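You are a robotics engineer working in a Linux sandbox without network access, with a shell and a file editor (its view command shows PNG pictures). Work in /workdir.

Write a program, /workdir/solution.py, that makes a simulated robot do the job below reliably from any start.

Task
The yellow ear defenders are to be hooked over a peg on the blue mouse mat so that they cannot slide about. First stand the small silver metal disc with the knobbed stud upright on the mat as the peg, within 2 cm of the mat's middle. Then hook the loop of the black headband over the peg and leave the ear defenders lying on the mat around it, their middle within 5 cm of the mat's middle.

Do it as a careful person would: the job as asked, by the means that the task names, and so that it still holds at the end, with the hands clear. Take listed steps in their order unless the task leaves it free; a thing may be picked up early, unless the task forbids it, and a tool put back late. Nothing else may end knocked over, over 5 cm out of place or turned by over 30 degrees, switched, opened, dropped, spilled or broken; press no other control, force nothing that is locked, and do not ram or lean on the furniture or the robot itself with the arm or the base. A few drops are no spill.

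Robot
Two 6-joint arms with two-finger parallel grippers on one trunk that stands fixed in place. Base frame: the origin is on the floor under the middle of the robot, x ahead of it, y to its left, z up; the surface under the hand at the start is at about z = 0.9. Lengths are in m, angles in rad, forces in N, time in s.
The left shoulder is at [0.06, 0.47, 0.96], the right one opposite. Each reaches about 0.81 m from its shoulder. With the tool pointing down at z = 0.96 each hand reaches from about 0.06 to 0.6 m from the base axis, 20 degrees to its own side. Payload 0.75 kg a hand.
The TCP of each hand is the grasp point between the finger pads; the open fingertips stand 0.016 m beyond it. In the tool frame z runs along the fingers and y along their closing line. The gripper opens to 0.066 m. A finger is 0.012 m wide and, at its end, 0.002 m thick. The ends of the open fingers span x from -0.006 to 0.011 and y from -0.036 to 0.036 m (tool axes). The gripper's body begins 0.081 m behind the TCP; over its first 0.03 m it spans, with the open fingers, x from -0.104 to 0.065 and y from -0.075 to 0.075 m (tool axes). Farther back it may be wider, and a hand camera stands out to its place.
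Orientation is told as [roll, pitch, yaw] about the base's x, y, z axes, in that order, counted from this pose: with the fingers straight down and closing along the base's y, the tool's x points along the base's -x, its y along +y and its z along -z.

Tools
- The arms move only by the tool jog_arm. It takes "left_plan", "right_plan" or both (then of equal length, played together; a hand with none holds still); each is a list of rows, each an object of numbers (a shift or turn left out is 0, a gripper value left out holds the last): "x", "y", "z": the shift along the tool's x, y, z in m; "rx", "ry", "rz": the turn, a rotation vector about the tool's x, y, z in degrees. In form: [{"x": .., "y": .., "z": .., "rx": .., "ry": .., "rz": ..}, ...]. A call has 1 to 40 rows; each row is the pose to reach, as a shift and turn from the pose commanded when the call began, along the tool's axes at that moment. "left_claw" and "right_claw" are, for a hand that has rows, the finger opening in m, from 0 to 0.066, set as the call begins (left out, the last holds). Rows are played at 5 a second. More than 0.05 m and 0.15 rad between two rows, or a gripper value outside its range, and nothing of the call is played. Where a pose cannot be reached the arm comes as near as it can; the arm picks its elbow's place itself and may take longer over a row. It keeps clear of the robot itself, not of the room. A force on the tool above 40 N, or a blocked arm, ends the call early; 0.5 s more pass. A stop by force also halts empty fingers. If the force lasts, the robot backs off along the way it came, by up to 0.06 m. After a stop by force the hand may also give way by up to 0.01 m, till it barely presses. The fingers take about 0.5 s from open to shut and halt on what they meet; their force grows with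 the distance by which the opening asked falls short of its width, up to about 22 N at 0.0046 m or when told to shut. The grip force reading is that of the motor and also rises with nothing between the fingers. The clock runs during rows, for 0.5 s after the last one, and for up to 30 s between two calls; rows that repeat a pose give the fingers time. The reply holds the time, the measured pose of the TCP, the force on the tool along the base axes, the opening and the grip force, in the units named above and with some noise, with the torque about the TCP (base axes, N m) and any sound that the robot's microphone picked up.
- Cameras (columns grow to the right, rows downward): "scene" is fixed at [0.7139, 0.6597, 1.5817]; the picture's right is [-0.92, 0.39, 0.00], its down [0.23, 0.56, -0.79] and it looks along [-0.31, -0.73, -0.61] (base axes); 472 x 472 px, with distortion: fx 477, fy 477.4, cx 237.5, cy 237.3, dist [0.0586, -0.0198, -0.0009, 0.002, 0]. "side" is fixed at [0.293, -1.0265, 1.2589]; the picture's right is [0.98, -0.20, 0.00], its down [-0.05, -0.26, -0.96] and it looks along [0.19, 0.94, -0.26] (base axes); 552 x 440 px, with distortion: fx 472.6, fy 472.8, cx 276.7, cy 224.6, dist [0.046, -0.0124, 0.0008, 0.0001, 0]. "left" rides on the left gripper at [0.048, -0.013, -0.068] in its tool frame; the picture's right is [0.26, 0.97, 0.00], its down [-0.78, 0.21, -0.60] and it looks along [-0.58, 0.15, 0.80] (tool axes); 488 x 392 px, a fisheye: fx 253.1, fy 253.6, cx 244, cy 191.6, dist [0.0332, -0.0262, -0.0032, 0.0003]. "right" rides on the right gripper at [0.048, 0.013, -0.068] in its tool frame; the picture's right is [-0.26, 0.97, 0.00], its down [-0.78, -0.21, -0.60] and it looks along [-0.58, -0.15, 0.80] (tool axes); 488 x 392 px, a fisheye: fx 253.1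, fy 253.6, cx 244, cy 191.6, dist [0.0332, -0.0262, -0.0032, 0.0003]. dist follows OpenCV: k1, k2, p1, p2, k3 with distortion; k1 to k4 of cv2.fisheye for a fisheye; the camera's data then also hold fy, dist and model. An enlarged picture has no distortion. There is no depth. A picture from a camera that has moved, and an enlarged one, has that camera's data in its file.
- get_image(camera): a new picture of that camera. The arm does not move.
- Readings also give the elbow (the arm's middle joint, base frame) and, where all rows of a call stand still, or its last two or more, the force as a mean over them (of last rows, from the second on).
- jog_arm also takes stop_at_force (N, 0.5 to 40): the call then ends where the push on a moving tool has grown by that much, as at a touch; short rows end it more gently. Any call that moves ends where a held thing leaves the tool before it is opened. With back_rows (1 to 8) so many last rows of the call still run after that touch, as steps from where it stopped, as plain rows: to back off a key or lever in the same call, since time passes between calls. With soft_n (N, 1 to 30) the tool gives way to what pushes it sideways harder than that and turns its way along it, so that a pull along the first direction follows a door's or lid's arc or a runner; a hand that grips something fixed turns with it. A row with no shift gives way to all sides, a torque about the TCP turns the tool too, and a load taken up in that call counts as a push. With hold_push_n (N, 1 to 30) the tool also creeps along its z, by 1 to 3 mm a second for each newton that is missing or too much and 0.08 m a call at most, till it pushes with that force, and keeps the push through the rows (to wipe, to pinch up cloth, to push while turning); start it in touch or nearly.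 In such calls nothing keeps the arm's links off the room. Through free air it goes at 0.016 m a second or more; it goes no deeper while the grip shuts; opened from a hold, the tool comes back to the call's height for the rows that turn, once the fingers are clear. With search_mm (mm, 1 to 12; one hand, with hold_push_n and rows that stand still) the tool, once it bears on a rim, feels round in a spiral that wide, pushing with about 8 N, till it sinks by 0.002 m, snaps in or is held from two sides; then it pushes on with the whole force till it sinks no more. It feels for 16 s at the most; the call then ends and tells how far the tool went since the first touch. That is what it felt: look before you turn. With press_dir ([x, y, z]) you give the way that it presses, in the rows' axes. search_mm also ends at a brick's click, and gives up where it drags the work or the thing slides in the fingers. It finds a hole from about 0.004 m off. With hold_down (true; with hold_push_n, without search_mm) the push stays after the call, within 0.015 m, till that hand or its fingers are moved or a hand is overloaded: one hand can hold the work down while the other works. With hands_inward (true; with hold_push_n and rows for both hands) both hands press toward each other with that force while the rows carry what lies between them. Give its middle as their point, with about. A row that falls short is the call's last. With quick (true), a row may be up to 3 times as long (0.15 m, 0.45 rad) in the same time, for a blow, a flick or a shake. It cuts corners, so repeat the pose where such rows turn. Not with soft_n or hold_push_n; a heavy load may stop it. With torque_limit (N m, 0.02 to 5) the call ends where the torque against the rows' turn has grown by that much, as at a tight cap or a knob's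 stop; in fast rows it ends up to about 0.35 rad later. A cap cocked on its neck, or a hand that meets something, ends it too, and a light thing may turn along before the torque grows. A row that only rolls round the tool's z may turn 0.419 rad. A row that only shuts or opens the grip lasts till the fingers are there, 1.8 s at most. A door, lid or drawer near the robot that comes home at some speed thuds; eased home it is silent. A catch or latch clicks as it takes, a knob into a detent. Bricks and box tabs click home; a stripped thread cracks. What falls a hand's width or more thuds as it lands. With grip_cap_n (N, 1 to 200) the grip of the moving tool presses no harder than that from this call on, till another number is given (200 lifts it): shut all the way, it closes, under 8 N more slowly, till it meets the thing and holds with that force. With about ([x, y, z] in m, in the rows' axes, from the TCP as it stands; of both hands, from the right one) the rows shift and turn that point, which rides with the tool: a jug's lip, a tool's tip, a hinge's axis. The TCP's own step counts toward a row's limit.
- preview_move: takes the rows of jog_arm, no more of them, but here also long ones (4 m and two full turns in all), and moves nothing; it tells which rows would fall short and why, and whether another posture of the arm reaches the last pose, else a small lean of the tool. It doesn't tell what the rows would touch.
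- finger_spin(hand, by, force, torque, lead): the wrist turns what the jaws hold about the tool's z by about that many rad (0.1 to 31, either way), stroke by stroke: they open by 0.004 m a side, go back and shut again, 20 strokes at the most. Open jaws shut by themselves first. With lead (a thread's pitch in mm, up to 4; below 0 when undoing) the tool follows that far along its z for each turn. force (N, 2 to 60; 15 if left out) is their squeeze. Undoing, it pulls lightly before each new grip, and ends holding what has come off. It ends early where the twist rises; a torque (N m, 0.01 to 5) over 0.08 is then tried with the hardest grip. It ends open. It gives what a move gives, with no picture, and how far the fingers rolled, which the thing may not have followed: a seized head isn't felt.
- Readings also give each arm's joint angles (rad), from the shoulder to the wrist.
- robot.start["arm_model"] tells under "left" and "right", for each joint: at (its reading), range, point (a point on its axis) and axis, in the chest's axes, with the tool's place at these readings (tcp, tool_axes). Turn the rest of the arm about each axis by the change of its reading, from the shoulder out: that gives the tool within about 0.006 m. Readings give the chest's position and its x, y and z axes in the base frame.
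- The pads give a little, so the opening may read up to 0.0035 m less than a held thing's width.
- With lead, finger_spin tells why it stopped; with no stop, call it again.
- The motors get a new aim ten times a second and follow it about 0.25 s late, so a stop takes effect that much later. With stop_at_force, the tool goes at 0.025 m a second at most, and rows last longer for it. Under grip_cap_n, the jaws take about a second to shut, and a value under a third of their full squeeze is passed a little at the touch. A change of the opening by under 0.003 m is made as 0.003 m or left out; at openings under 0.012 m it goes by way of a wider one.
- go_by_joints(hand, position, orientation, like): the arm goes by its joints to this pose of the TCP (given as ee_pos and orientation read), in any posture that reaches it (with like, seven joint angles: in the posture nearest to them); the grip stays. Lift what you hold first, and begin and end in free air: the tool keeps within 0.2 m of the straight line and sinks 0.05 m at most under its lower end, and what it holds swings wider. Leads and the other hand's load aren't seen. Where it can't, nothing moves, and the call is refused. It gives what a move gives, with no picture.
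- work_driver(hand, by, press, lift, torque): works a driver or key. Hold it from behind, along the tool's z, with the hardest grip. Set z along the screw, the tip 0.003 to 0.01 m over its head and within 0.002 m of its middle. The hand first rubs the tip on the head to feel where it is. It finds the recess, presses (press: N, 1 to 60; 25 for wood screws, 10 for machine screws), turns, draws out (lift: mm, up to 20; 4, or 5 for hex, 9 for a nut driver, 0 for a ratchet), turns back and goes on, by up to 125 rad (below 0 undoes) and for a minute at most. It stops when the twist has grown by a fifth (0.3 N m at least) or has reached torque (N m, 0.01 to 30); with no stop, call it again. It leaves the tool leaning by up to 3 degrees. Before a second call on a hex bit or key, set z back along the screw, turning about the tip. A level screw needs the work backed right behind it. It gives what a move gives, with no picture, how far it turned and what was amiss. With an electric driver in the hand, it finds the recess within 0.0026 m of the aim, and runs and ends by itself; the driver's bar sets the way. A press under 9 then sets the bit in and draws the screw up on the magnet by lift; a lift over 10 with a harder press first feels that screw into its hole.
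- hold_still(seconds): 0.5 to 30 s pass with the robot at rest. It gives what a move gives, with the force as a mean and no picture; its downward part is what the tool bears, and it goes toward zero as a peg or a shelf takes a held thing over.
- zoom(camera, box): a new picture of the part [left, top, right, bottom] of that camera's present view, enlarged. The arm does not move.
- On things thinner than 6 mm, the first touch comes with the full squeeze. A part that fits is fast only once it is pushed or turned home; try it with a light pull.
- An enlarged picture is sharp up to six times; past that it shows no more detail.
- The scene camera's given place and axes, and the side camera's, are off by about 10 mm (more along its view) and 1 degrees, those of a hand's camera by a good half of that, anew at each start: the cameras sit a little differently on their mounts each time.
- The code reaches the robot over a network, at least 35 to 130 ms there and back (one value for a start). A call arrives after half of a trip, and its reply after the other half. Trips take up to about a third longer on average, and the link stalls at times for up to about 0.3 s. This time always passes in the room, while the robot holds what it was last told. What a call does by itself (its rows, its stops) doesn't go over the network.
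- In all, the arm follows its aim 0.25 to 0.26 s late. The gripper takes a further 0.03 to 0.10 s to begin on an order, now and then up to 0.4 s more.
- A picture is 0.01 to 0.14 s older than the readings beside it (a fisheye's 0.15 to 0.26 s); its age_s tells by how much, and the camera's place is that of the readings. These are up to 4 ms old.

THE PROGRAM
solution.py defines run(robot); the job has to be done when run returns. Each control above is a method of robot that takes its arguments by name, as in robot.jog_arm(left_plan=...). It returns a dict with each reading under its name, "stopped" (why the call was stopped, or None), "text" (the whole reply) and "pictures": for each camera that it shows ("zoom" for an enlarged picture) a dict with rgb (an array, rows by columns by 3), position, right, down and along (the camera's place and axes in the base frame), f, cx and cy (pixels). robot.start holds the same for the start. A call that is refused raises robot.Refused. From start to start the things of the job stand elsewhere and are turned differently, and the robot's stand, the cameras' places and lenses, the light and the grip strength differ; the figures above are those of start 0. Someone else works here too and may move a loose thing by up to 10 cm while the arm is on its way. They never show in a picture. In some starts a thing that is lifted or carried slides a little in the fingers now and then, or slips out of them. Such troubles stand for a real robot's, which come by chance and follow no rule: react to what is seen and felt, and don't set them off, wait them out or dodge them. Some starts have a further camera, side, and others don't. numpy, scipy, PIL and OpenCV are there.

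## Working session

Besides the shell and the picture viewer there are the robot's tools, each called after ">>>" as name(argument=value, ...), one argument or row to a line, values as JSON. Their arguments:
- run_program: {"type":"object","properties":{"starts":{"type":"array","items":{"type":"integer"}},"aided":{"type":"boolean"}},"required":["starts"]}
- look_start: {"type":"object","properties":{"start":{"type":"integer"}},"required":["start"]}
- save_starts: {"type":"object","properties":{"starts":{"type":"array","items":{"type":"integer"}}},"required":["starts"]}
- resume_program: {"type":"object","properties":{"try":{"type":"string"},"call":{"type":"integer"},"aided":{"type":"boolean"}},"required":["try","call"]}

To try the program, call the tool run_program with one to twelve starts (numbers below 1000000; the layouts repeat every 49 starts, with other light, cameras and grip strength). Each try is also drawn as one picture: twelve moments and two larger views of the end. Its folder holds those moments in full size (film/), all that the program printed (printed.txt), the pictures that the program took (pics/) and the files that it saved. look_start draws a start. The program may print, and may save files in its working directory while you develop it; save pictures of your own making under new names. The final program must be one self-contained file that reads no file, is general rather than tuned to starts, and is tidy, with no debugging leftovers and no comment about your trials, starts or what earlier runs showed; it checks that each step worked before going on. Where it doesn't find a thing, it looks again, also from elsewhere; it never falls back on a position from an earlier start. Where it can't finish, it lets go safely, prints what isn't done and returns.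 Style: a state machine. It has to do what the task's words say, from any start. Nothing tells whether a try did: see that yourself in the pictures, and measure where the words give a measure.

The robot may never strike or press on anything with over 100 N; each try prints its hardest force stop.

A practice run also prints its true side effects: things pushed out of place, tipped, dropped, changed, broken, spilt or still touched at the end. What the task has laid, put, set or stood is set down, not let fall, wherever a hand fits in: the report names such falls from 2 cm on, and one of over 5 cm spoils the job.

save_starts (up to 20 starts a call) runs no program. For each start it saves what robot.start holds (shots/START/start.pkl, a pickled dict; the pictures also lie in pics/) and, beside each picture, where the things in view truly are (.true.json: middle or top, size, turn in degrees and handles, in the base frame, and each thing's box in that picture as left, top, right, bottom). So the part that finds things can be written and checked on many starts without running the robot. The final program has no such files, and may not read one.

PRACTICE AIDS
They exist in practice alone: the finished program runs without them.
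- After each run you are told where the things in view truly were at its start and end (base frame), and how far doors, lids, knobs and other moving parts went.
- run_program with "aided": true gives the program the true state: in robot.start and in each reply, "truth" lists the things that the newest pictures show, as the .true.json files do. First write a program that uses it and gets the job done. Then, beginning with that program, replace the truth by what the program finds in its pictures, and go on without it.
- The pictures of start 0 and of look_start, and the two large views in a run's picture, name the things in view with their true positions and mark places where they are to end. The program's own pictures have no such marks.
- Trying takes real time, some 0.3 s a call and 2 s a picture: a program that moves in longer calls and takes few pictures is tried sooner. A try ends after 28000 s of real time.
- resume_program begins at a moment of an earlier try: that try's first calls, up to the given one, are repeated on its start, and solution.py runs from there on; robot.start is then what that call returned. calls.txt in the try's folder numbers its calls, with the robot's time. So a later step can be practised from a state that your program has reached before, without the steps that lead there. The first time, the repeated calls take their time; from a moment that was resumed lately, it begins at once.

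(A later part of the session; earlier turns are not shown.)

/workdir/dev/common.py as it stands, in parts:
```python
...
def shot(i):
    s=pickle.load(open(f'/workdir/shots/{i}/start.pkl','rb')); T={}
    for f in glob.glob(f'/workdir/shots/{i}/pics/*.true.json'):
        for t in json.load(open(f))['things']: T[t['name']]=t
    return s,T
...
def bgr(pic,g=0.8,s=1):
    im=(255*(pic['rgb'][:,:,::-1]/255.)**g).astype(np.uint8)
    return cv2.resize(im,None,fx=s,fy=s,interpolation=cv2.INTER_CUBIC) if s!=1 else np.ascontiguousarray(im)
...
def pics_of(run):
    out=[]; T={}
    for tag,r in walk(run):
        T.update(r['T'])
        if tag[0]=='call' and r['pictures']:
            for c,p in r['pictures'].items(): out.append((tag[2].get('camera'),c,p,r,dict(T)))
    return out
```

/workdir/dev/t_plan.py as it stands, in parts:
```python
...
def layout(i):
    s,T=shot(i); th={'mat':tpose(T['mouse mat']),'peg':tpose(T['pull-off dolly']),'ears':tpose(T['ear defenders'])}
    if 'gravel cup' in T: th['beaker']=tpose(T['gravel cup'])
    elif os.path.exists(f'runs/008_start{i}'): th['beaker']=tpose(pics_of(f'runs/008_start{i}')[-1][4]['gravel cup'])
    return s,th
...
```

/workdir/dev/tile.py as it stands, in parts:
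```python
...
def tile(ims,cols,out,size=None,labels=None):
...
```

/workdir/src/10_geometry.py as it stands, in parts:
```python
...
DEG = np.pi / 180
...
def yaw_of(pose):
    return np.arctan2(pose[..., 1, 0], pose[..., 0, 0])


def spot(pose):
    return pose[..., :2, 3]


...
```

```bash
cd /workdir; cat src/45_room.py src/50_arms.py
```

```text
# ---------------------------------------------------------------- room around things

def hand_points(opening):
    """Points on the outside of a hand, in the tool frame."""
    points = []
    for piece in finger_shape(opening)[::2]:
        points += [np.linspace(piece.points[tip], piece.points[root], 5) for tip, root in ((0, 6), (1, 7), (2, 4), (3, 5))]
    points += [piece.points[4:] for piece in finger_shape(opening)[1::2]]
    for xs, ys, zs in HAND_BOXES:
        points.append(box(np.linspace(*xs, 3), np.linspace(*ys, 5 if ys[1] > 0.05 else 2), zs))
    return np.vstack(points)


def off_drum(points, radius, height):
    beside, above = np.hypot(points[..., 0], points[..., 1]) - radius, points[..., 2] - height
    return np.where((beside > 0) & (above > 0), np.hypot(beside, above), np.maximum(beside, above))


def off_peg(points):
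    return np.minimum(off_drum(points, PEG_RADIUS, DISC_HEIGHT), off_drum(points, 0.011, PEG_HEIGHT))


def off_beaker(points):
    return off_drum(points, BEAKER_RADIUS + 0.02, BEAKER_HEIGHT + 0.01)


def off_cups(points):
    x, y, z = np.moveaxis(points - [0, -0.046, 0.045], -1, 0)
    size = ((x / 0.063) ** 4 + ((y / 0.05) ** 2 + (z / 0.04) ** 2) ** 2) ** 0.25 + 1e-9
    return np.sqrt(x * x + y * y + z * z) * (1 - 1 / size)


def off_ears(points):
    x, y, z = np.moveaxis(points - [0, 0.037, 0], -1, 0)
    return np.minimum(off_cups(points), np.maximum(np.abs(np.hypot(x, y) - BAND_RADIUS) - 0.005, z - 0.047)) - 0.008


DISTANCES = {"peg": off_peg, "beaker": off_beaker, "ears": off_ears}


def clearance(points, things):
    """The least distance of each set of points (... x n x 3) from the things that stand up from the bench."""
    least = np.full(points.shape[:-2], 1.0)
    for name in DISTANCES.keys() & things.keys():
        least = np.minimum(least, DISTANCES[name](apply(inverse(things[name]), points)).min(-1))
    return least


def mat_overhang(mat, points):
    """How far points lie beyond the mat's edge; below zero on it."""
    return (np.abs(apply(inverse(mat), points)[..., :2]) - MAT_HALF).max(-1)


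def floor_under(things, points):
    on_mat = mat_overhang(things["mat"], points) < 0 if "mat" in things else np.zeros(points.shape[:-1])
    return BENCH + MAT_THICKNESS * on_mat


# ---------------------------------------------------------------- the arms

SHOULDERS = {"left": np.array([0.06, 0.47, 0.96]), "right": np.array([0.06, -0.47, 0.96])}
UPPER_ARM, FOREARM, HAND_LENGTH = np.array([0.0595, 0.0, 0.3]), 0.3, 0.2
UPPER_LENGTH, UPPER_BEND = np.linalg.norm(UPPER_ARM), np.arctan2(UPPER_ARM[0], UPPER_ARM[2])
# The joint ranges that are used: inside the real ones, and off the stretched elbow and wrist.
JOINT_LOW = np.array([-2.0, -1.2, 0.52, -1.8, 0.3, -2.88])
JOINT_HIGH = np.array([2.0, 1.16, 2.7, 1.8, 2.08, 2.88])
COMMAND_LOW = np.array([-3.0, -1.8, 0.33, -3.0, 0.1, -3.04])
COMMAND_HIGH = np.array([3.0, 1.215, 3.0, 3.0, 2.19, 3.04])
TRIM_GAIN = np.array([0.5, 0.8, 0.6, 0.3, 0.3, 0.3])
WIDE_OPEN = 0.066


def link_poses(side, joints):
    """The poses of the elbow, the wrist and the tool."""
    q = np.moveaxis(joints, -1, 0)
    elbow = shift(*SHOULDERS[side]) @ turn("z", q[0]) @ turn("y", q[1]) @ shift(*UPPER_ARM) @ turn("y", q[2])
    wrist = elbow @ shift(z=FOREARM) @ turn("z", q[3]) @ turn("y", q[4])
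    return elbow, wrist, wrist @ shift(z=HAND_LENGTH) @ turn("z", q[5])


def joints_for(side, tool):
    """The joint angles for tool poses; out of reach, the elbow comes out stretched."""
    x, y, z = np.moveaxis(tool[..., :3, 3] - HAND_LENGTH * tool[..., :3, 2] - SHOULDERS[side], -1, 0)
    cosine = (x * x + y * y + z * z - UPPER_LENGTH ** 2 - FOREARM ** 2) / (2 * UPPER_LENGTH * FOREARM)
    fold = np.arccos(cosine.clip(-1, 1))
    swing = np.arctan2(y, x)
    lift = (np.arctan2(np.hypot(x, y), z) - UPPER_BEND
            - np.arctan2(FOREARM * np.sin(fold), UPPER_LENGTH + FOREARM * np.cos(fold)))
    elbow = fold + UPPER_BEND
    wrist = turn("y", -lift - elbow) @ turn("z", -swing) @ tool
    return np.stack([swing, lift, elbow, np.arctan2(wrist[..., 1, 2], wrist[..., 0, 2]),
                     np.arccos(wrist[..., 2, 2].clip(-1, 1)), np.arctan2(wrist[..., 2, 1], -wrist[..., 2, 0])], -1)


def slack(joints):
    """How far the joint that is nearest to an end of its range lies inside it."""
    return np.minimum(joints - JOINT_LOW, JOINT_HIGH - joints).min(-1)


def joint_lag(side, joints, rising):
    """By how much sag and friction keep each joint off its command, as it rises or falls."""
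    reach = np.linalg.norm(spot(link_poses(side, joints)[2]) - SHOULDERS[side][:2])
    return np.where(rising, [-0.003, 0.014 * reach, 0.001, 0, 0, 0], [0.003, 0.085 * reach, 0.014, 0, 0, 0])


def straight(start, end, step=0.02, angle=0.1):
    """Poses along a straight line, turning the short way."""
    rotvec = rotvec_of(inverse(start) @ end)
    offset = end[:3, 3] - start[:3, 3]
    count = int(max(np.linalg.norm(offset) / step, np.linalg.norm(rotvec) / angle)) + 1
    return np.array([shift(*share * offset) @ start @ nudge(share * rotvec) for share in np.arange(1, count + 1) / count])


def by_joints(side, start, end):
    """Joint angles from start to end, in steps that the arm takes in one row."""
    moved = np.linalg.norm(np.diff(link_poses(side, np.linspace(start, end, 9))[2][:, :3, 3], axis=0), axis=1).sum()
    return np.linspace(start, end, int(max(moved / 0.035, np.abs(end - start).max() / 0.11)) + 2)


class Setback(Exception):
    """A step did not go as planned."""


class Arm:
    """One arm. Poses given to it are true ones: it allows for what its camera has shown of its errors."""

    def __init__(self, robot, readings, side):
        self.robot, self.readings, self.side = robot, readings, side
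        self.aim = self.reading
        self.trim = np.zeros(6)
        self.rising = np.ones(6, bool)
        self.tilt = np.zeros(3)
        self.tilt_doubt = 0.07
        self.rise = 0.0
        self.told_mount = self.mount = None
        self.mount_score = -1.0

    @property
    def reading(self):
        rotation = Rotation.from_euler("xyz", self.readings[self.side + "_orientation"])
        return make_pose(rotation, self.readings[self.side + "_ee_pos"]) @ turn("y", np.pi)

    @property
    def opening(self):
        return self.readings[self.side + "_grip_width"]

    @property
    def pose(self):
        return self.true_pose(self.reading)

    def roll(self, tool):
        return turn("z", joints_for(self.side, tool)[..., 5])

    def true_pose(self, reading):
        """The hand's error in aim arises before the last joint, so it does not roll with the tool."""
        roll = self.roll(reading)
        return shift(z=self.rise) @ reading @ inverse(roll) @ nudge(self.tilt) @ roll

    def joints(self, pose):
        """The joint angles that read when the tool truly has this pose."""
        roll = self.roll(pose)
        return joints_for(self.side, shift(z=-self.rise) @ pose @ inverse(roll) @ nudge(-self.tilt) @ roll)

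    def correct(self, correction):
        """Takes in how the hand's true pose differs from the believed one."""
        pose, roll = correction @ self.pose, self.roll(self.reading)
        self.tilt = rotvec_of(roll @ inverse(self.reading) @ pose @ inverse(roll))
        self.rise = pose[2, 3] - self.reading[2, 3]

    def shape(self):
        """The room that the arm takes up, in the base frame."""
        elbow, wrist, _ = link_poses(self.side, joints_for(self.side, self.reading))
        ends = [SHOULDERS[self.side] - [0, 0, 0.05], elbow[:3, 3], wrist[:3, 3]]
        around = box(*[(-0.04, 0.04)] * 3)
        pieces = [np.vstack([a + around, b + around]) for a, b in zip(ends, ends[1:])]
        pieces += [apply(self.pose, box(*sides)) for sides in HAND_BOXES]
        pieces += [apply(self.pose, piece.points) for piece in finger_shape(self.opening)]
        return [solid(points, BLACK, "arm") for points in pieces]

    def call(self, name, **arguments):
        reply = getattr(self.robot, name)(**arguments)
        self.readings.update(reply)
        return reply

    def play(self, aims, opening=None, **options):
        """Sends commanded poses as rows. Gives why they were stopped, if they were."""
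        claw = {} if opening is None else {self.side + "_claw": float(opening)}
        for first in range(0, len(aims), 40):
            batch = aims[first:first + 40]
            rows = [dict(zip(("x", "y", "z", "rx", "ry", "rz"), map(float, np.r_[step[:3, 3], rotvec_of(step) / DEG])))
                    for step in inverse(self.aim) @ batch]
            stopped = self.call("jog_arm", **{self.side + "_plan": rows}, **claw, **options)["stopped"]
            self.aim = self.reading if stopped else batch[-1]
            if stopped:
                self.trim[:] = 0
                return stopped
        return None

    def drive(self, path, opening=None, touching=False):
        """Moves through joint angles, leading each joint's command by its lag."""
        last = start = joints_for(self.side, self.reading)
        if slack(path).min() < min(slack(start), 0) - 0.13:
            raise Setback(f"the {self.side} arm does not reach there")
        aims = [self.aim]
        for joints in path:
            moving = np.abs(joints - last) > 0.002
            self.rising = np.where(moving, joints > last, self.rising)
            last = np.where(moving, joints, last)
            command = (joints - joint_lag(self.side, joints, self.rising) - self.trim).clip(COMMAND_LOW, COMMAND_HIGH)
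            aims.extend(straight(aims[-1], link_poses(self.side, command)[2], 0.048, 0.145))
        stopped = self.play(np.array(aims[1:] + aims[-1:]), opening)
        if stopped:
            raise Setback(stopped)
        if not touching:
            reached = joints_for(self.side, self.reading)
            misses = (reached - path[-1]) * (np.abs(path[-1] - start) > 0.002)
            self.trim = (self.trim + TRIM_GAIN * misses).clip(-0.03, 0.03)

    def follow(self, poses, opening=None, touching=False):
        self.drive(self.joints(poses), opening, touching)

    def move(self, pose, opening=None, step=0.02, within=0.003):
        """Goes straight to a pose, and corrects what is left of the way."""
        self.follow(straight(self.pose, pose, step), opening)
        for _ in range(3):
            if np.linalg.norm(self.pose[:3, 3] - pose[:3, 3]) < within:
                break
            self.follow(pose[None])

    def travel(self, pose, things, opening=WIDE_OPEN):
        """Takes the empty hand to a pose by its joints, raising the arm where something is in the way."""
        path = by_joints(self.side, joints_for(self.side, self.reading), self.joints(pose))
        raises = np.arange(0, 0.6, 0.04)
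        tools = self.true_pose(link_poses(self.side, path[:, None] - raises[:, None] * np.eye(6)[1])[2])
        points = apply(tools, hand_points(WIDE_OPEN))
        room = np.minimum(clearance(points, things), points[..., 2].min(-1) - BENCH - 0.02)
        needed = raises[np.argmax((room > 0.035) | (raises == raises[-1]), axis=1)]
        needed = (needed - 0.04 * np.abs(np.subtract.outer(*[np.arange(len(path))] * 2))).max(1)
        raised = path - needed[:, None] * np.eye(6)[1]
        self.drive(np.vstack([by_joints(self.side, path[0], raised[0])[1:], raised[1:],
                              by_joints(self.side, raised[-1], path[-1])[1:]]), opening)

    def set_opening(self, opening, rows=4, **options):
        self.play(np.array([self.aim] * rows), opening, **options)

    def take_view(self):
        """A picture from the hand's camera, posed as truly as is known, with the fingers masked."""
        view = View(self.call("get_image", camera=self.side)["pictures"][self.side])
        if self.told_mount is None:
            self.told_mount = inverse(self.reading) @ view.pose
        reading = view.pose @ inverse(self.told_mount)
        if self.mount is None or self.opening > 0.06:
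            mount, score = find_mount(view, reading, self.opening)
            if score > self.mount_score:
                self.mount, self.mount_score = mount, score
        tool = self.true_pose(reading)
        view.pose = tool @ self.mount
        view.hide(finger_shape(self.opening), tool)
        return view


def pointing(side, place, lean, roll=0.0):
    """The tool at a place, its fingers leaning away from the shoulder and its camera on the shoulder's side."""
    bearing = np.arctan2(*(place[:2] - SHOULDERS[side][:2])[::-1])
    return shift(*place) @ turn("z", bearing) @ turn("y", np.pi - lean) @ turn("z", roll)


def overlooking(side, bearing):
    """High up and drawn back, with the camera on the bench in the direction of the bearing."""
    return pointing(side, SHOULDERS[side] + [0.3 * np.cos(bearing), 0.3 * np.sin(bearing), 0.26], 30 * DEG)
```

```bash
cd /workdir; cat src/60_plans.py src/70_scene.py
```

```text
# ---------------------------------------------------------------- planning a carry

STAND_OFF = 0.075
FARTHEST = 0.78
LOOP_MIDDLE = 0.032
RELAY_COST = 2.0
Load = namedtuple("Load", "name grips costs opening widths lift feet carried")
Carry = namedtuple("Carry", "arm load grip path final")


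def pinch(place, yaw, lean, twist=0.0, flip=0.0):
    """A grip from above with the fingertips just off the ground: they close along the y axis turned by yaw."""
    height = 0.0055 + 0.0183 * np.cos(lean) + 0.005 * abs(np.sin(lean))
    return (shift(*place, height) @ turn("z", yaw) @ turn("x", -twist) @ turn("y", np.pi + lean)
            @ turn("z", flip) @ shift(x=-0.0025))


def make_load(name, choices, opening, widths, lift, feet, carried):
    """Keeps the grips at which the hand is clear of the ground and of the ear cups."""
    grips, costs = (np.array(column) for column in zip(*choices))
    points = apply(grips, hand_points(opening))
    usable = points[..., 2].min(-1) > -0.001
    usable &= np.where(hand_points(opening)[:, 2] < -0.04, points[..., 2], 1.0).min(-1) > 0.014
    if name == "ears":
        usable &= off_cups(points).min(-1) > 0.007
    return Load(name, grips[usable], costs[usable], opening, widths, lift, feet, carried)


def peg_load():
    leans = np.array([-44, -36, -27, -15, 0, 15, 27, 36, 44]) * DEG
    choices = [(pinch((0, 0), yaw, lean), (lean / 0.6) ** 2 + 0.4 * (lean > 0))
               for yaw in np.arange(0, 360, 15) * DEG for lean in leans]
    rim = circle(PEG_RADIUS, 0.0, 8)
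    return make_load("peg", choices, WIDE_OPEN, (0.042, 0.056), 0.022, rim, rim * 1.3)


def ears_load():
    choices = []
    for angle in np.arange(-80, 81, 20) * DEG:
        for lean in np.array([-44, -34, -23, -12, 0, 12, 23, 34, 44]) * DEG:
            for twist in (10 * DEG, 22 * DEG):
                place = (0.985 * BAND_RADIUS * np.sin(angle), 0.037 + BAND_RADIUS * np.cos(angle))
                cost = (lean / 0.6) ** 2 + (angle / 1.2) ** 2
                choices += [(pinch(place, -angle, lean, twist * np.cos(angle), flip), cost) for flip in (0, np.pi)]
    feet = np.array([[-0.045, -0.055, 0], [0.045, -0.055, 0], [0, 0.09, 0]])
    cups = [[x, y, 0.02] for x, y in ((0.02, 0.0), (0.045, -0.004), (0.062, 0.0), (0.063, -0.045), (0.05, -0.085),
                                      (0.02, -0.096))]
    band = circle(BAND_RADIUS + 0.004, 0.02 + PEG_HEIGHT, 12)[:4] + [0, 0.037, 0]
    half = np.vstack([cups, band])
    return make_load("ears", choices, 0.032, (0.004, 0.02), 0.07, feet, np.vstack([half, half * [-1, 1, 1]]))


LOADS = {"peg": peg_load(), "ears": ears_load()}


def goals_for(name, things):
    """The poses in which a thing may end, each with a cost."""
    mat, yaws = things["mat"], np.arange(0, 360, 15) * DEG
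    if name == "peg":
        return lying(*spot(mat), yaws, BENCH + MAT_THICKNESS), np.zeros(len(yaws))
    poses = lying(*spot(things["peg"]), yaws, BENCH + MAT_THICKNESS) @ shift(y=-LOOP_MIDDLE)
    overhang = mat_overhang(mat, apply(poses, LOADS[name].carried)).max(-1)
    return poses, 15 * overhang.clip(0) + (80 * (gap(poses, mat) - 0.034).clip(0)) ** 2


def relays_for(load, things, near_edge):
    """Free poses on the bench at which a thing can be set down to be gripped anew, each with a cost."""
    x, y, yaw = (part.ravel() for part in np.meshgrid(np.arange(0.36, 0.66, 0.045), np.arange(-0.15, 0.3, 0.05),
                                                      np.arange(0, 360, 30) * DEG))
    poses = lying(x, y, yaw)
    feet, outside = apply(poses, load.feet), apply(poses, load.carried)
    others = {name: pose for name, pose in things.items() if name != load.name}
    free = (feet[..., 0].min(-1) > near_edge + 0.01) & (clearance(outside * [1, 1, 0] + [0, 0, BENCH], others) > 0.03)
    poses[:, 2, 3] = floor_under(things, feet).mean(-1)
    return poses[free], RELAY_COST + 0.8 * (mat_overhang(things["mat"], feet[free]).min(-1) < 0.015)


def stance_costs(arm, load, poses, others):
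    """For each pose of the thing and each grip, how awkward it is to take it up or set it down so."""
    tools = poses[:, None] @ load.grips
    costs = np.full(tools.shape[:2], np.inf)
    near = np.linalg.norm(tools[..., :3, 3] - HAND_LENGTH * tools[..., :3, 2] - SHOULDERS[arm.side], axis=-1) < 0.63
    tools = tools[near]
    stages = np.array([tools, tools @ shift(z=-STAND_OFF), shift(z=load.lift + 0.008) @ tools])
    joints = arm.joints(stages)
    spare = slack(joints).min(0)
    strain = 1.5 * ramp(-joints[..., 2].min(0), -1.0, -0.5) ** 2 + 0.5 * ramp(-spare, -0.15, 0.0)
    strain += 0.15 * np.abs(joints[0, :, 3]) + 0.05 * np.abs(joints[0, :, 5])
    able = (spare > 0) & (np.ptp(joints, axis=0).max(-1) < 1.0)
    points = apply(stages[:2, able], hand_points(load.opening))
    room = np.minimum(clearance(points, others), FARTHEST - points[..., 0].max(-1) + 0.03).min(0)
    strain[able] += np.where(room > 0.003, 0.5 * ramp(-room, -0.02, 0.0), np.inf)
    costs[near] = np.where(able, strain, np.inf)
    return costs + load.costs / 2


def find_path(arm, load, grip, start, end, others):
    """The thing's poses, as if on the ground, along the shortest way that is in reach and clear; or None."""
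    ring = circle(0.09, 0.0, 8)[:, :2]
    middle = (spot(start) + spot(end)) / 2
    bends = np.vstack([middle, middle + ring, middle + 1.8 * ring, spot(start) + ring, spot(end) + ring])
    bends, turned = np.repeat(bends, 3, axis=0), np.tile([0.5, 0.1, 0.9], len(bends))
    legs = np.linalg.norm(bends - spot(start), axis=1), np.linalg.norm(spot(end) - bends, axis=1)
    angle = wrap(yaw_of(end) - yaw_of(start))
    shares = np.linspace(0, 1, 13)
    corners = np.stack(np.broadcast_arrays(np.r_[spot(start), 0.0], np.c_[bends, turned], np.r_[spot(end), 1.0]), 1)
    x, y, share = np.moveaxis(np.concatenate([np.linspace(corners[:, 0], corners[:, 1], 12, endpoint=False),
                                              np.linspace(corners[:, 1], corners[:, 2], len(shares))]), (0, 2), (2, 0))
    poses = lying(x, y, yaw_of(start) + share * angle, max(start[2, 3], end[2, 3]))
    tools = shift(z=load.lift) @ poses @ grip
    joints = arm.joints(tools)
    able = (slack(joints).min(1) > -0.03) & (np.abs(np.diff(joints, axis=1)).max((1, 2)) < 0.7)
    if not able.any():
        return None
    points = np.concatenate([apply(poses[able], load.carried), apply(tools[able], hand_points(0.02)[::2])], -2)
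    room = np.minimum(clearance(points, others), FARTHEST + 0.03 - points[..., 0].max(-1))
    wanted = np.minimum(0.025, room[:, [0, -1]].min(1, keepdims=True) + 0.25 * np.minimum(
        gap(poses[able], start), gap(poses[able], end)))
    lack = (wanted - room).max(1)
    best = np.argmin(sum(legs)[able] + 0.04 * np.abs(turned[able] - 0.5) + 30 * lack.clip(0))
    return poses[able][best] if lack[best] < 0.012 and room[best].min() > -0.003 else None


def plan_carry(arms, name, things, near_edge):
    """The first carry of the cheapest chain of carries that brings a thing to its goal."""
    load = LOADS[name]
    others = {other: pose for other, pose in things.items() if other != name}
    goals, goal_costs = goals_for(name, things)
    relays, relay_costs = relays_for(load, things, near_edge)
    poses = np.concatenate([things[name][None], goals, relays])
    is_goal = (np.arange(len(poses)) > 0) & (np.arange(len(poses)) <= len(goals))
    stay = np.r_[np.inf, goal_costs, relay_costs]
    ways = gap(poses[:, None], poses) + 0.25 * wrap(yaw_of(poses)[:, None] - yaw_of(poses)) ** 2
    stances = np.array([stance_costs(arm, load, poses, others) for arm in arms])
    remaining = np.where(is_goal, stay, np.inf)
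    for _ in range(2):
        ends = np.isfinite(remaining)
        landing = stances[:, ends] + remaining[ends, None]
        onward = np.array([(stances[:, k] + (landing + ways[k, ends, None]).min(1)).min() for k in range(len(poses))])
        remaining = stay + np.where(is_goal, 0.0, onward)
    totals = stances[:, :1] + stances + (ways[0] + remaining)[:, None]
    for index in np.argsort(totals, axis=None)[:300]:
        which, stop, grip = np.unravel_index(index, totals.shape)
        if np.isfinite(totals[which, stop, grip]):
            path = find_path(arms[which], load, load.grips[grip], poses[0], poses[stop], others)
            if path is not None:
                return Carry(arms[which], load, load.grips[grip], np.concatenate([path, poses[stop][None]]), is_goal[stop])
    raise Setback(f"no way found to carry the {name}")


# ---------------------------------------------------------------- what lies where

SHAPES = {"mat": MAT, "peg": PEG, "ears": EARS, "beaker": BEAKER}
LEAST_SCORE = {"mat": 0.55, "peg": 0.55, "ears": 0.55, "beaker": 0.7}
LEAST_COUNT = {"mat": 40, "peg": 24, "ears": 50, "beaker": 20}
Sighting = namedtuple("Sighting", "pose correction fit")


def doubts(place, yaw, tilt, heading, height):
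    return np.diag([place, place, yaw, tilt, tilt, heading, height]) ** 2


def masked(view, name, things):
    """The view with the things blanked that may stand in front of the named one."""
    view = copy.copy(view)
    view.hidden = view.hidden.copy()
    for other in {"mat": ("ears", "peg"), "peg": ("ears",), "beaker": ("ears",), "ears": ()}[name]:
        if other in things:
            view.hide(SHAPES[other], things[other], 2)
    return view


def guesses_for(view, name, things, area):
    if name == "mat":
        return guess_mat(view)
    if name == "ears":
        return guess_ears(view)
    return guess_round(view, SHAPES[name], area, lambda places: floor_under(things, places), 6)


def sightings(view, name, guesses, pivot, doubt, reaches):
    """The fits from these guesses that pass for the thing, the best first."""
    found = [Sighting(*fit_lying(view, SHAPES[name], guess, pivot, doubt, reaches)) for guess in guesses]
    found = [one for one in found if one.fit.score > LEAST_SCORE[name] and one.fit.count >= LEAST_COUNT[name]]
    if name == "beaker":
        found = [one for one in found if mouth_depth(view, inverse(one.correction) @ one.pose) > 0.08]
    return sorted(found, key=lambda one: -one.fit.score * one.fit.count ** 0.15)


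def survey_view(view, tilt_doubt, known):
    """Searches a whole picture. The mat and the ear defenders also level the camera."""
    found, poses = {}, {}
    for name in ("mat", "ears", "peg", "beaker"):
        large = name in ("mat", "ears")
        clear = masked(view, name, poses)
        doubt = doubts(0.03, 0.2, tilt_doubt, 0.002, 0.01) if large else doubts(0.01, 0.001, 0.002, 0.001, 0.003)
        seen = sightings(clear, name, guesses_for(clear, name, poses, WORK_AREA), view.pose[:3, 3], doubt,
                         (12, 9, 6, 4, 3, 3) if large else (3, 2, 2))
        if seen:
            found[name], poses[name] = seen, seen[0].pose
            if large:
                view.pose = seen[0].correction @ view.pose
                tilt_doubt = 0.005
    return found


def viewing(arm, target, distance, roll=0.0):
    """A pose in reach from which the hand's camera has a target above the fingertips, as steeply as may be."""
    for lean in np.arange(0, 66, 5) * DEG:
        pose = pointing(arm.side, target, lean, roll) @ shift(x=0.32 * distance - 0.026, z=-distance)
        if slack(arm.joints(pose)) > 0.08:
            break
    return pose


class Scene:
    """The poses of the things, kept up to date from pictures."""

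    def __init__(self):
        self.things = {}

    def without(self, name):
        return {other: pose for other, pose in self.things.items() if other != name}

    def sight(self, arm, view, name, search=True):
        """Finds a thing in a hand's picture, where it is believed to be or else around there."""
        believed = self.things[name]
        clear = masked(view, name, self.things)
        pivot, tilt = arm.pose[:3, 3], arm.tilt_doubt
        seen = sightings(clear, name, [believed], pivot, doubts(0.012, 0.06, tilt, 0.012, 0.004), (14, 10, 7, 5, 4, 3, 3))
        if search and not (seen and seen[0].fit.score > 0.75):
            area = np.add.outer(spot(believed), [-0.14, 0.14])
            guesses = guesses_for(clear, name, self.things, area)
            seen += sightings(clear, name, guesses, pivot, doubts(0.02, 0.2, tilt, 0.002, 0.004), (14, 10, 7, 5, 4, 3, 3))
        if not seen:
            return False
        best = max(seen, key=lambda one: one.fit.score * one.fit.count ** 0.15)
        self.things[name] = best.pose
        arm.correct(best.correction)
        arm.tilt_doubt = 0.025
        view.pose = best.correction @ view.pose
        return True
```

```bash
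cd /workdir; cat dev/build.sh dev/rec.py dev/common.py dev/e7.py dev/t_plan.py dev/tile.py
```

```text
#!/bin/bash
# build.sh [extra dev files]  -> solution.py
cd /workdir; cat src/*.py "$@" > solution.py; python3 -m py_compile solution.py && wc -l solution.py


import pickle as _pickle, time as _time
class Recorder:
    def __init__(s, robot):
        s._r = robot; s.start = robot.start; s.Refused = robot.Refused; s.log = [('start', dict(robot.start))]; s.truth = {}
        s._see(robot.start)
    def _see(s, rep):
        for t in rep.get('truth', []) or []: s.truth[t['name']] = t
    def mark(s, *tag): s.log.append((tag, {}))
    def __getattr__(s, name):
        f = getattr(s._r, name)
        def g(**kw):
            try: rep = f(**kw)
            except s.Refused as e:
                s.log.append((('refused', name, kw, str(e)), {})); raise
            s.log.append((('call', name, kw), dict(rep))); s._see(rep); return rep
        return g
    def save(s): _pickle.dump(s.log, open('log.pkl', 'wb'))
def tpose(t): return lying(t['centre'][0], t['centre'][1], t['yaw'] * DEG, t['foot_top_z'][0])
import sys,pickle,glob,json,os,time
sys.path.insert(0,'/workdir/dev')
from tile import tile
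for _f in sorted(glob.glob('/workdir/src/*.py')): exec(compile(open(_f).read(),_f,'exec'))
np.set_printoptions(precision=2,suppress=True,linewidth=200)
def shot(i):
    s=pickle.load(open(f'/workdir/shots/{i}/start.pkl','rb')); T={}
    for f in glob.glob(f'/workdir/shots/{i}/pics/*.true.json'):
        for t in json.load(open(f))['things']: T[t['name']]=t
    return s,T
def tpose(t): return lying(t['centre'][0],t['centre'][1],t['yaw']*DEG,t['foot_top_z'][0])
def toolpose(r,h): return make_pose(Rotation.from_euler('xyz',r[h+'_orientation']),r[h+'_ee_pos'])@turn('y',np.pi)
def bgr(pic,g=0.8,s=1):
    im=(255*(pic['rgb'][:,:,::-1]/255.)**g).astype(np.uint8)
    return cv2.resize(im,None,fx=s,fy=s,interpolation=cv2.INTER_CUBIC) if s!=1 else np.ascontiguousarray(im)
def dots(im,uv,c=(0,0,255),s=1,r=0):
    for u in uv:
        if np.all(np.abs(u)<1e4): cv2.circle(im,(int(round((u[0]+.5)*s-.5)),int(round((u[1]+.5)*s-.5))),r,c,-1)
    return im
def walk(run):
    L=pickle.load(open(run+'/log.pkl','rb')); last={}
    for tag,r in L:
        last.update(r); d=dict(last); d['pictures']=r.get('pictures',{}); d['T']={t['name']:t for t in d.get('truth',[])}
        yield tag,d
def pics_of(run):
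    out=[]; T={}
    for tag,r in walk(run):
        T.update(r['T'])
        if tag[0]=='call' and r['pictures']:
            for c,p in r['pictures'].items(): out.append((tag[2].get('camera'),c,p,r,dict(T)))
    return out

TESTS=[(0,0,10),(0,0,30),(40,0,8),(40,0,25),(80,0,2),(80,0,20),(0,35,20),(40,35,15),(0,0,42),(80,-30,15),(20,20,-15),(60,-35,30),(20,50,30)]
def run(robot):
    r=Recorder(robot); R=dict(r.start); NM={'mat':'mouse mat','ears':'ear defenders','peg':'pull-off dolly','beaker':'gravel cup'}
    try:
        A={h:Arm(r,R,h) for h in SHOULDERS}; S=Scene()
        for h,sg in(('right',1),('left',-1)):
            A[h].travel(overlooking(h,sg*25*DEG),{}); A[h].take_view()
        A['right'].travel(overlooking('right',0.),{})
        a=A['left']; S.things={k:tpose(r.truth[v]) for k,v in NM.items() if v in r.truth}
        for phi,lean,tw in TESTS:
            for _ in range(2):
                e0=S.things['ears']; a.travel(viewing(a,e0[:3,3]+[0,0,0.03],0.19),S.things); r.mark('look','view')
                ok=S.sight(a,a.take_view(),'ears'); r.mark('seen',ok,S.things['ears'],a.tilt,a.rise)
                if gap(e0,S.things['ears'])<0.02: break
            opts=[]
            for sg in(1,-1):
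                for sl in ((1,-1) if phi==0 else (1,)):
                  for flip in(0,np.pi):
                    an=sg*phi*DEG; opts.append((pinch((0.985*BAND_RADIUS*np.sin(an),0.037+BAND_RADIUS*np.cos(an)),-an,sl*sg*lean*DEG,tw*DEG,flip),0.))
            L=LOADS['ears']; L=make_load('ears',opts,0.036,L.widths,0.07,L.feet,L.carried)
            c=stance_costs(a,L,S.things['ears'][None],S.without('ears'))[0] if len(L.grips) else [np.inf]
            if not np.isfinite(np.min(c)): print(phi,lean,tw,'infeasible',len(L.grips)); continue
            G=L.grips[np.argmin(c)]; r.mark('test',phi,lean,tw,G)
            try:
                a.travel(S.things['ears']@G@shift(z=-STAND_OFF),S.things,0.036)
                for back in(0.03,0.0):
                    r.mark('look','near'); ok=S.sight(a,a.take_view(),'ears',False); r.mark('seen',ok,S.things['ears'],a.tilt,a.rise)
                    a.move(S.things['ears']@G@shift(z=-back),step=0.012)
                r.mark('look','at'); ok=S.sight(a,a.take_view(),'ears',False); r.mark('seen',ok,S.things['ears'],a.tilt,a.rise)
                e0=dict(r.truth['ear defenders']); a.set_opening(0.0); P=a.pose; w0=a.opening; t0=r.truth['ear defenders']['tilt']
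                r.mark('look','shut'); a.take_view()
                a.move(shift(z=0.065)@P,step=0.01); r.mark('look','held',S.things['ears'],P); a.take_view(); e1=dict(r.truth['ear defenders']); w1=a.opening
                d=np.r_[SHOULDERS['left'][:2]-spot(P),0]; d*=0.03/np.linalg.norm(d); U=shift(z=0.065)@P
                for k in range(2): a.follow(np.concatenate([straight(U,shift(*d)@U@turn('z',0.15),0.01),straight(shift(*d)@U@turn('z',0.15),U,0.01)]))
                r.mark('look','held',S.things['ears'],P); a.take_view(); e2=dict(r.truth['ear defenders']); w2=a.opening
                a.follow(straight(a.pose,P,0.01),touching=True); a.set_opening(0.028); a.follow(straight(a.pose,P@shift(z=-STAND_OFF),0.015)); a.take_view(); e3=r.truth['ear defenders']
                print(phi,lean,tw,'w',w0,w1,w2,'tilt',t0,e1['tilt'],e2['tilt'],'low',e1['foot_top_z'][0],e2['foot_top_z'][0],'mv',np.round((np.array(e3['centre'])-e0['centre'])[:2]*1000),e3['yaw']-e0['yaw'])
            except Setback as e:
                print(phi,lean,tw,'SET',str(e)[:70]); a.set_opening(0.03); a.follow(straight(a.pose,a.pose@shift(z=-0.05)))
    finally: r.save()
from common import *
def desc(c,things):
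    g=c.grip; t=c.path[0]@g; e=c.path[-1]@g; a=c.arm
    phi=np.degrees(np.arctan2(g[0,3],g[1,3]-0.037)); lean=np.degrees(np.arcsin(abs(g[2,0]))); tw=np.degrees(np.arcsin(abs(g[2,1])))
    q=a.joints(shift(z=c.load.lift)@c.path@g)
    L=np.linalg.norm(np.diff(spot(c.path),axis=0),axis=1).sum()
    s=f'{a.side[0].upper()}'+(f' phi{phi:3.0f} tw{tw:2.0f}' if c.load.name=='ears' else '')+f' ln{lean:2.0f} dy{wrap(yaw_of(c.path[-1])-yaw_of(c.path[0]))/DEG:4.0f} L{L:.2f} el{q[:,2].min():.2f}'
    return s+('' if c.final else ' ->(%.2f %.2f %.0f)'%(*spot(c.path[-1]),yaw_of(c.path[-1])/DEG))
def layout(i):
    s,T=shot(i); th={'mat':tpose(T['mouse mat']),'peg':tpose(T['pull-off dolly']),'ears':tpose(T['ear defenders'])}
    if 'gravel cup' in T: th['beaker']=tpose(T['gravel cup'])
    elif os.path.exists(f'runs/008_start{i}'): th['beaker']=tpose(pics_of(f'runs/008_start{i}')[-1][4]['gravel cup'])
    return s,th
if __name__=='__main__':
  rng=np.random.default_rng(int(sys.argv[3]) if len(sys.argv)>3 else 0)
  print({k:len(v.grips) for k,v in LOADS.items()})
  for i in range(int(sys.argv[1]),int(sys.argv[2])):
    s,th=layout(i); arms=[Arm(None,s,h) for h in SHOULDERS]
    edge=min(th['peg'][0,3]-0.025,apply(th['mat'],MAT[0].points)[:,0].min(),apply(th['ears'],LOADS['ears'].feet)[:,0].min())
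    if len(sys.argv)>3:
        for a in arms: a.tilt=rng.normal(0,0.045,3)
        for _ in range(100):
            an=rng.uniform(0,7); p=shift(0.09*np.cos(an),0.09*np.sin(an))@th['ears']@turn('z',rng.normal(0,0.15)); P=apply(p,LOADS['ears'].carried)
            if clearance(P,{k:v for k,v in th.items() if k!='ears'})>0 and P[:,0].max()<0.8 and P[:,0].min()>edge-0.03: th['ears']=p; break
    out=f'{i:2d}'+('b' if 'beaker' in th else ' '); t0=time.time(); n=0
    try:
        for name in('peg','ears'):
            for k in range(5):
                c=plan_carry(arms,name,th,edge); out+=' | '+desc(c,th); th[name]=c.path[-1]; n+=1
                if c.final: break
    except Setback as e: out+=' | FAIL '+str(e)+' %.2f %.2f %.0f'%(*spot(th[name]),yaw_of(th[name])/DEG)
    print(out,'%.1fs'%((time.time()-t0)/max(n,1)),flush=True)
import sys,cv2,numpy as np
def tile(ims,cols,out,size=None,labels=None):
    if size is None: size=(max(i.shape[1] for i in ims),max(i.shape[0] for i in ims))
    cs=[]
    for k,i in enumerate(ims):
        if i.ndim==2: i=cv2.cvtColor(i,cv2.COLOR_GRAY2BGR)
        s=min(size[0]/i.shape[1],size[1]/i.shape[0]); 
        if abs(s-1)>1e-6: i=cv2.resize(i,(int(i.shape[1]*s),int(i.shape[0]*s)),interpolation=cv2.INTER_AREA if s<1 else cv2.INTER_CUBIC)
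        c=np.zeros((size[1],size[0],3),np.uint8); c[:i.shape[0],:i.shape[1]]=i
        if labels: cv2.putText(c,str(labels[k]),(3,14),0,0.45,(0,0,255),1)
        cs.append(c)
    while len(cs)%cols: cs.append(cs[0]*0)
    cv2.imwrite(out,np.vstack([np.hstack(cs[r:r+cols]) for r in range(0,len(cs),cols)]))
if __name__=='__main__':
    cols=int(sys.argv[1]); w=int(sys.argv[2]); fs=sys.argv[3:]
    ims=[cv2.imread(f) for f in fs]
    h=int(w*max(i.shape[0]/i.shape[1] for i in ims))
    tile(ims,cols,'/workdir/pics/t.png',(w,h),[f.split('/')[-1][:-4] for f in fs])
```

View /workdir/start0/pics/000_scene.png

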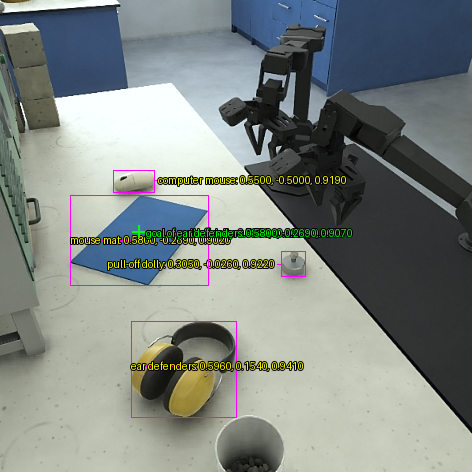

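```bash
cd /workdir; cat > dev/v1.py <<'E'
from common import *
ims=[]
for run in ('runs/009_start4','runs/009_start7'):
    P=pics_of(run)
    for k in (0,1): ims.append(bgr(P[k][2]))
tile(ims,2,'pics/t.png')
E
python3 dev/v1.py; cat shots/0/pics/000_scene.true.json | head -c 3000; ls runs/009_start4
```

```text
{"time_s": 0.0, "things": [{"name": "pull-off dolly", "centre": [0.305, -0.026, 0.922], "size": [0.05, 0.05, 0.044], "yaw": -17.0, "tilt": 0, "foot_top_z": [0.9, 0.944], "box": [281, 251, 305, 276]}, {"name": "mouse mat", "centre": [0.58, -0.269, 0.902], "size": [0.3, 0.2, 0.004], "yaw": -134.0, "tilt": 0, "foot_top_z": [0.9, 0.904], "box": [70, 195, 208, 285]}, {"name": "ear defenders", "centre": [0.596, 0.154, 0.941], "size": [0.126, 0.191, 0.082], "yaw": 127.0, "tilt": 0, "foot_top_z": [0.9, 0.982], "handles": [[0.524, 0.1, 0.917]], "box": [131, 321, 236, 417]}, {"name": "analyser bench front third drawer", "centre": [0.419, -0.19, 0.768], "handles": [[0.218, -0.19, 0.799]], "moves": "slides", "axis": [-1.0, 0.0, 0.0], "now": 0.0, "shut_open": [0.0, 0.38]}, {"name": "computer mouse", "centre": [0.55, -0.5, 0.919], "size": [0.063, 0.112, 0.038], "yaw": -90.0, "tilt": 0, "foot_top_z": [0.9, 0.938], "box": [113, 170, 154, 192]}]}calls.txt
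film
film.png
log.pkl
pics
printed.txt
solution.py
```

View /workdir/pics/t.png

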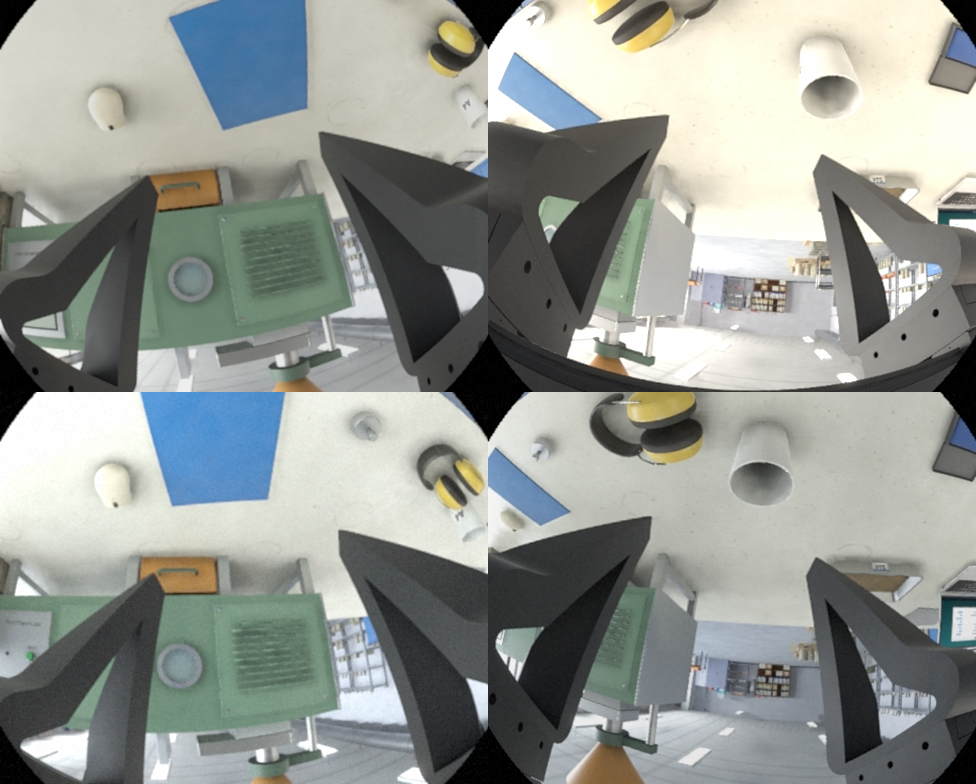

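```bash
cd /workdir/dev; cat > v2.py <<'E'
import os; os.chdir('/workdir')
from t_plan import *
names={}
for i in range(40):
    s,th=layout(i); _,T=shot(i)
    for n in T: names[n]=names.get(n,0)+1
    m=T.get('computer mouse',{}).get('centre',[np.nan]*2)
    f=lambda k:'%.2f %5.2f'%tuple(spot(th[k])) if k in th else '    --    '
    print('%2d mat %s %4.0f peg %s ears %s %4.0f bk %s mouse-mat %5.2f %5.2f'%(i,f('mat'),yaw_of(th['mat'])/DEG,f('peg'),f('ears'),yaw_of(th['ears'])/DEG,f('beaker'),m[0]-th['mat'][0,3],m[1]-th['mat'][1,3]))
print(names)
E
python3 v2.py
```

```text
 0 mat 0.58 -0.27 -134 peg 0.30 -0.03 ears 0.60  0.15  127 bk 0.58  0.37 mouse-mat -0.03 -0.23
 1 mat 0.55 -0.23    9 peg 0.33 -0.17 ears 0.40  0.04  179 bk 0.45  0.32 mouse-mat  0.05 -0.32
 2 mat 0.58 -0.17   -7 peg 0.33 -0.16 ears 0.31  0.11   61 bk 0.45  0.33 mouse-mat   nan   nan
 3 mat 0.38 -0.06  -11 peg 0.26  0.20 ears 0.48  0.33   93 bk 0.45  0.55 mouse-mat   nan   nan
 4 mat 0.53 -0.23 -159 peg 0.31 -0.04 ears 0.36  0.20   15 bk     --     mouse-mat   nan   nan
 5 mat 0.62 -0.15 -174 peg 0.36  0.02 ears 0.65  0.26    6 bk 0.61  0.47 mouse-mat   nan   nan
 6 mat 0.41 -0.29    7 peg 0.30  0.08 ears 0.50  0.17  126 bk 0.42  0.37 mouse-mat   nan   nan
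 7 mat 0.50 -0.32 -170 peg 0.41 -0.10 ears 0.42  0.16  177 bk 0.50  0.34 mouse-mat  0.10 -0.18
 8 mat 0.63 -0.16   54 peg 0.46  0.13 ears 0.68  0.28  -16 bk 0.60  0.50 mouse-mat   nan   nan
 9 mat 0.51 -0.23   -4 peg 0.29 -0.13 ears 0.46  0.20  -25 bk 0.41  0.37 mouse-mat   nan   nan
10 mat 0.57 -0.26  152 peg 0.26 -0.31 ears 0.46  0.06 -101 bk 0.45  0.24 mouse-mat -0.02 -0.24
11 mat 0.67 -0.26  121 peg 0.34 -0.08 ears 0.52  0.12  -90 bk 0.56  0.27 mouse-mat -0.12 -0.34
12 mat 0.48 -0.12  151 peg 0.43  0.12 ears 0.48  0.29  164 bk 0.45  0.46 mouse-mat   nan   nan
13 mat 0.59 -0.31   28 peg 0.51 -0.04 ears 0.71  0.06  158 bk 0.63  0.32 mouse-mat   nan   nan
14 mat 0.47  0.00  -88 peg 0.30  0.08 ears 0.57  0.30  -22 bk 0.45  0.54 mouse-mat  0.08 -0.20
15 mat 0.58 -0.28  159 peg 0.28 -0.17 ears 0.43  0.00  165 bk 0.45  0.25 mouse-mat -0.03 -0.22
16 mat 0.42 -0.20   88 peg 0.27 -0.23 ears 0.35  0.09   19 bk 0.45  0.28 mouse-mat  0.13 -0.30
17 mat 0.56 -0.18   -5 peg 0.39  0.06 ears 0.63  0.18  -85 bk 0.55  0.44 mouse-mat  0.09 -0.22
18 mat 0.40 -0.29   -6 peg 0.28 -0.14 ears 0.48  0.02 -140 bk 0.49  0.32 mouse-mat  0.15 -0.26
19 mat 0.58 -0.16 -154 peg 0.27 -0.17 ears 0.47  0.18  103 bk 0.45  0.36 mouse-mat   nan   nan
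20 mat 0.43 -0.21  156 peg 0.43  0.01 ears 0.37  0.24   10 bk 0.45  0.45 mouse-mat   nan   nan
21 mat 0.56 -0.18   59 peg 0.31 -0.04 ears 0.46  0.19   98 bk 0.48  0.37 mouse-mat -0.01 -0.32
22 mat 0.52 -0.31 -104 peg 0.29 -0.12 ears 0.50  0.05  122 bk 0.57  0.32 mouse-mat  0.03 -0.24
23 mat 0.52 -0.20  -17 peg 0.32  0.14 ears 0.45  0.19 -178 bk 0.45  0.42 mouse-mat   nan   nan
24 mat 0.55 -0.23   26 peg 0.26 -0.26 ears 0.33  0.09   20 bk 0.45  0.27 mouse-mat -0.00 -0.27
25 mat 0.59 -0.13  144 peg 0.29 -0.02 ears 0.38  0.14 -119 bk 0.45  0.36 mouse-mat   nan   nan
26 mat 0.59 -0.28  -66 peg 0.35 -0.18 ears 0.34  0.09   -5 bk 0.50  0.29 mouse-mat  0.01 -0.22
27 mat 0.57 -0.18   98 peg 0.35 -0.01 ears 0.49  0.21 -131 bk     --     mouse-mat   nan   nan
28 mat 0.70 -0.24   72 peg 0.42 -0.10 ears 0.55  0.10  128 bk 0.62  0.27 mouse-mat   nan   nan
29 mat 0.56 -0.20  -74 peg 0.38 -0.12 ears 0.52  0.21   57 bk 0.45  0.43 mouse-mat   nan   nan
30 mat 0.52 -0.06  -80 peg 0.29 -0.12 ears 0.41  0.27  -61 bk 0.45  0.44 mouse-mat   nan   nan
31 mat 0.56 -0.14 -116 peg 0.32 -0.07 ears 0.55  0.18  -67 bk 0.50  0.37 mouse-mat   nan   nan
32 mat 0.53 -0.07    1 peg 0.30 -0.20 ears 0.55  0.13   78 bk 0.45  0.35 mouse-mat  0.02 -0.38
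33 mat 0.61 -0.23   96 peg 0.32 -0.20 ears 0.38  0.04 -157 bk 0.50  0.28 mouse-mat   nan   nan
34 mat 0.64 -0.15 -176 peg 0.48  0.07 ears 0.62  0.19  -93 bk     --     mouse-mat -0.09 -0.25
35 mat 0.65 -0.18 -154 peg 0.49  0.06 ears 0.65  0.19 -113 bk 0.55  0.42 mouse-mat -0.05 -0.27
36 mat 0.56 -0.13 -164 peg 0.27 -0.03 ears 0.47  0.30  -14 bk     --     mouse-mat   nan   nan
37 mat 0.58 -0.12   -6 peg 0.31  0.00 ears 0.54  0.19  -63 bk 0.45  0.46 mouse-mat   nan   nan
38 mat 0.60 -0.22   48 peg 0.46  0.06 ears 0.63  0.20   96 bk 0.62  0.42 mouse-mat -0.05 -0.23
39 mat 0.50 -0.22   32 peg 0.45  0.01 ears 0.48  0.17  -44 bk 0.50  0.40 mouse-mat   nan   nan
{'pull-off dolly': 40, 'mouse mat': 40, 'ear defenders': 40, 'analyser bench front third drawer': 37, 'computer mouse': 18, 'gravel cup': 33, 'ink pad': 9, 'analyser bench front second drawer': 7, 'rubber stamp': 9, 'index card': 3}
```

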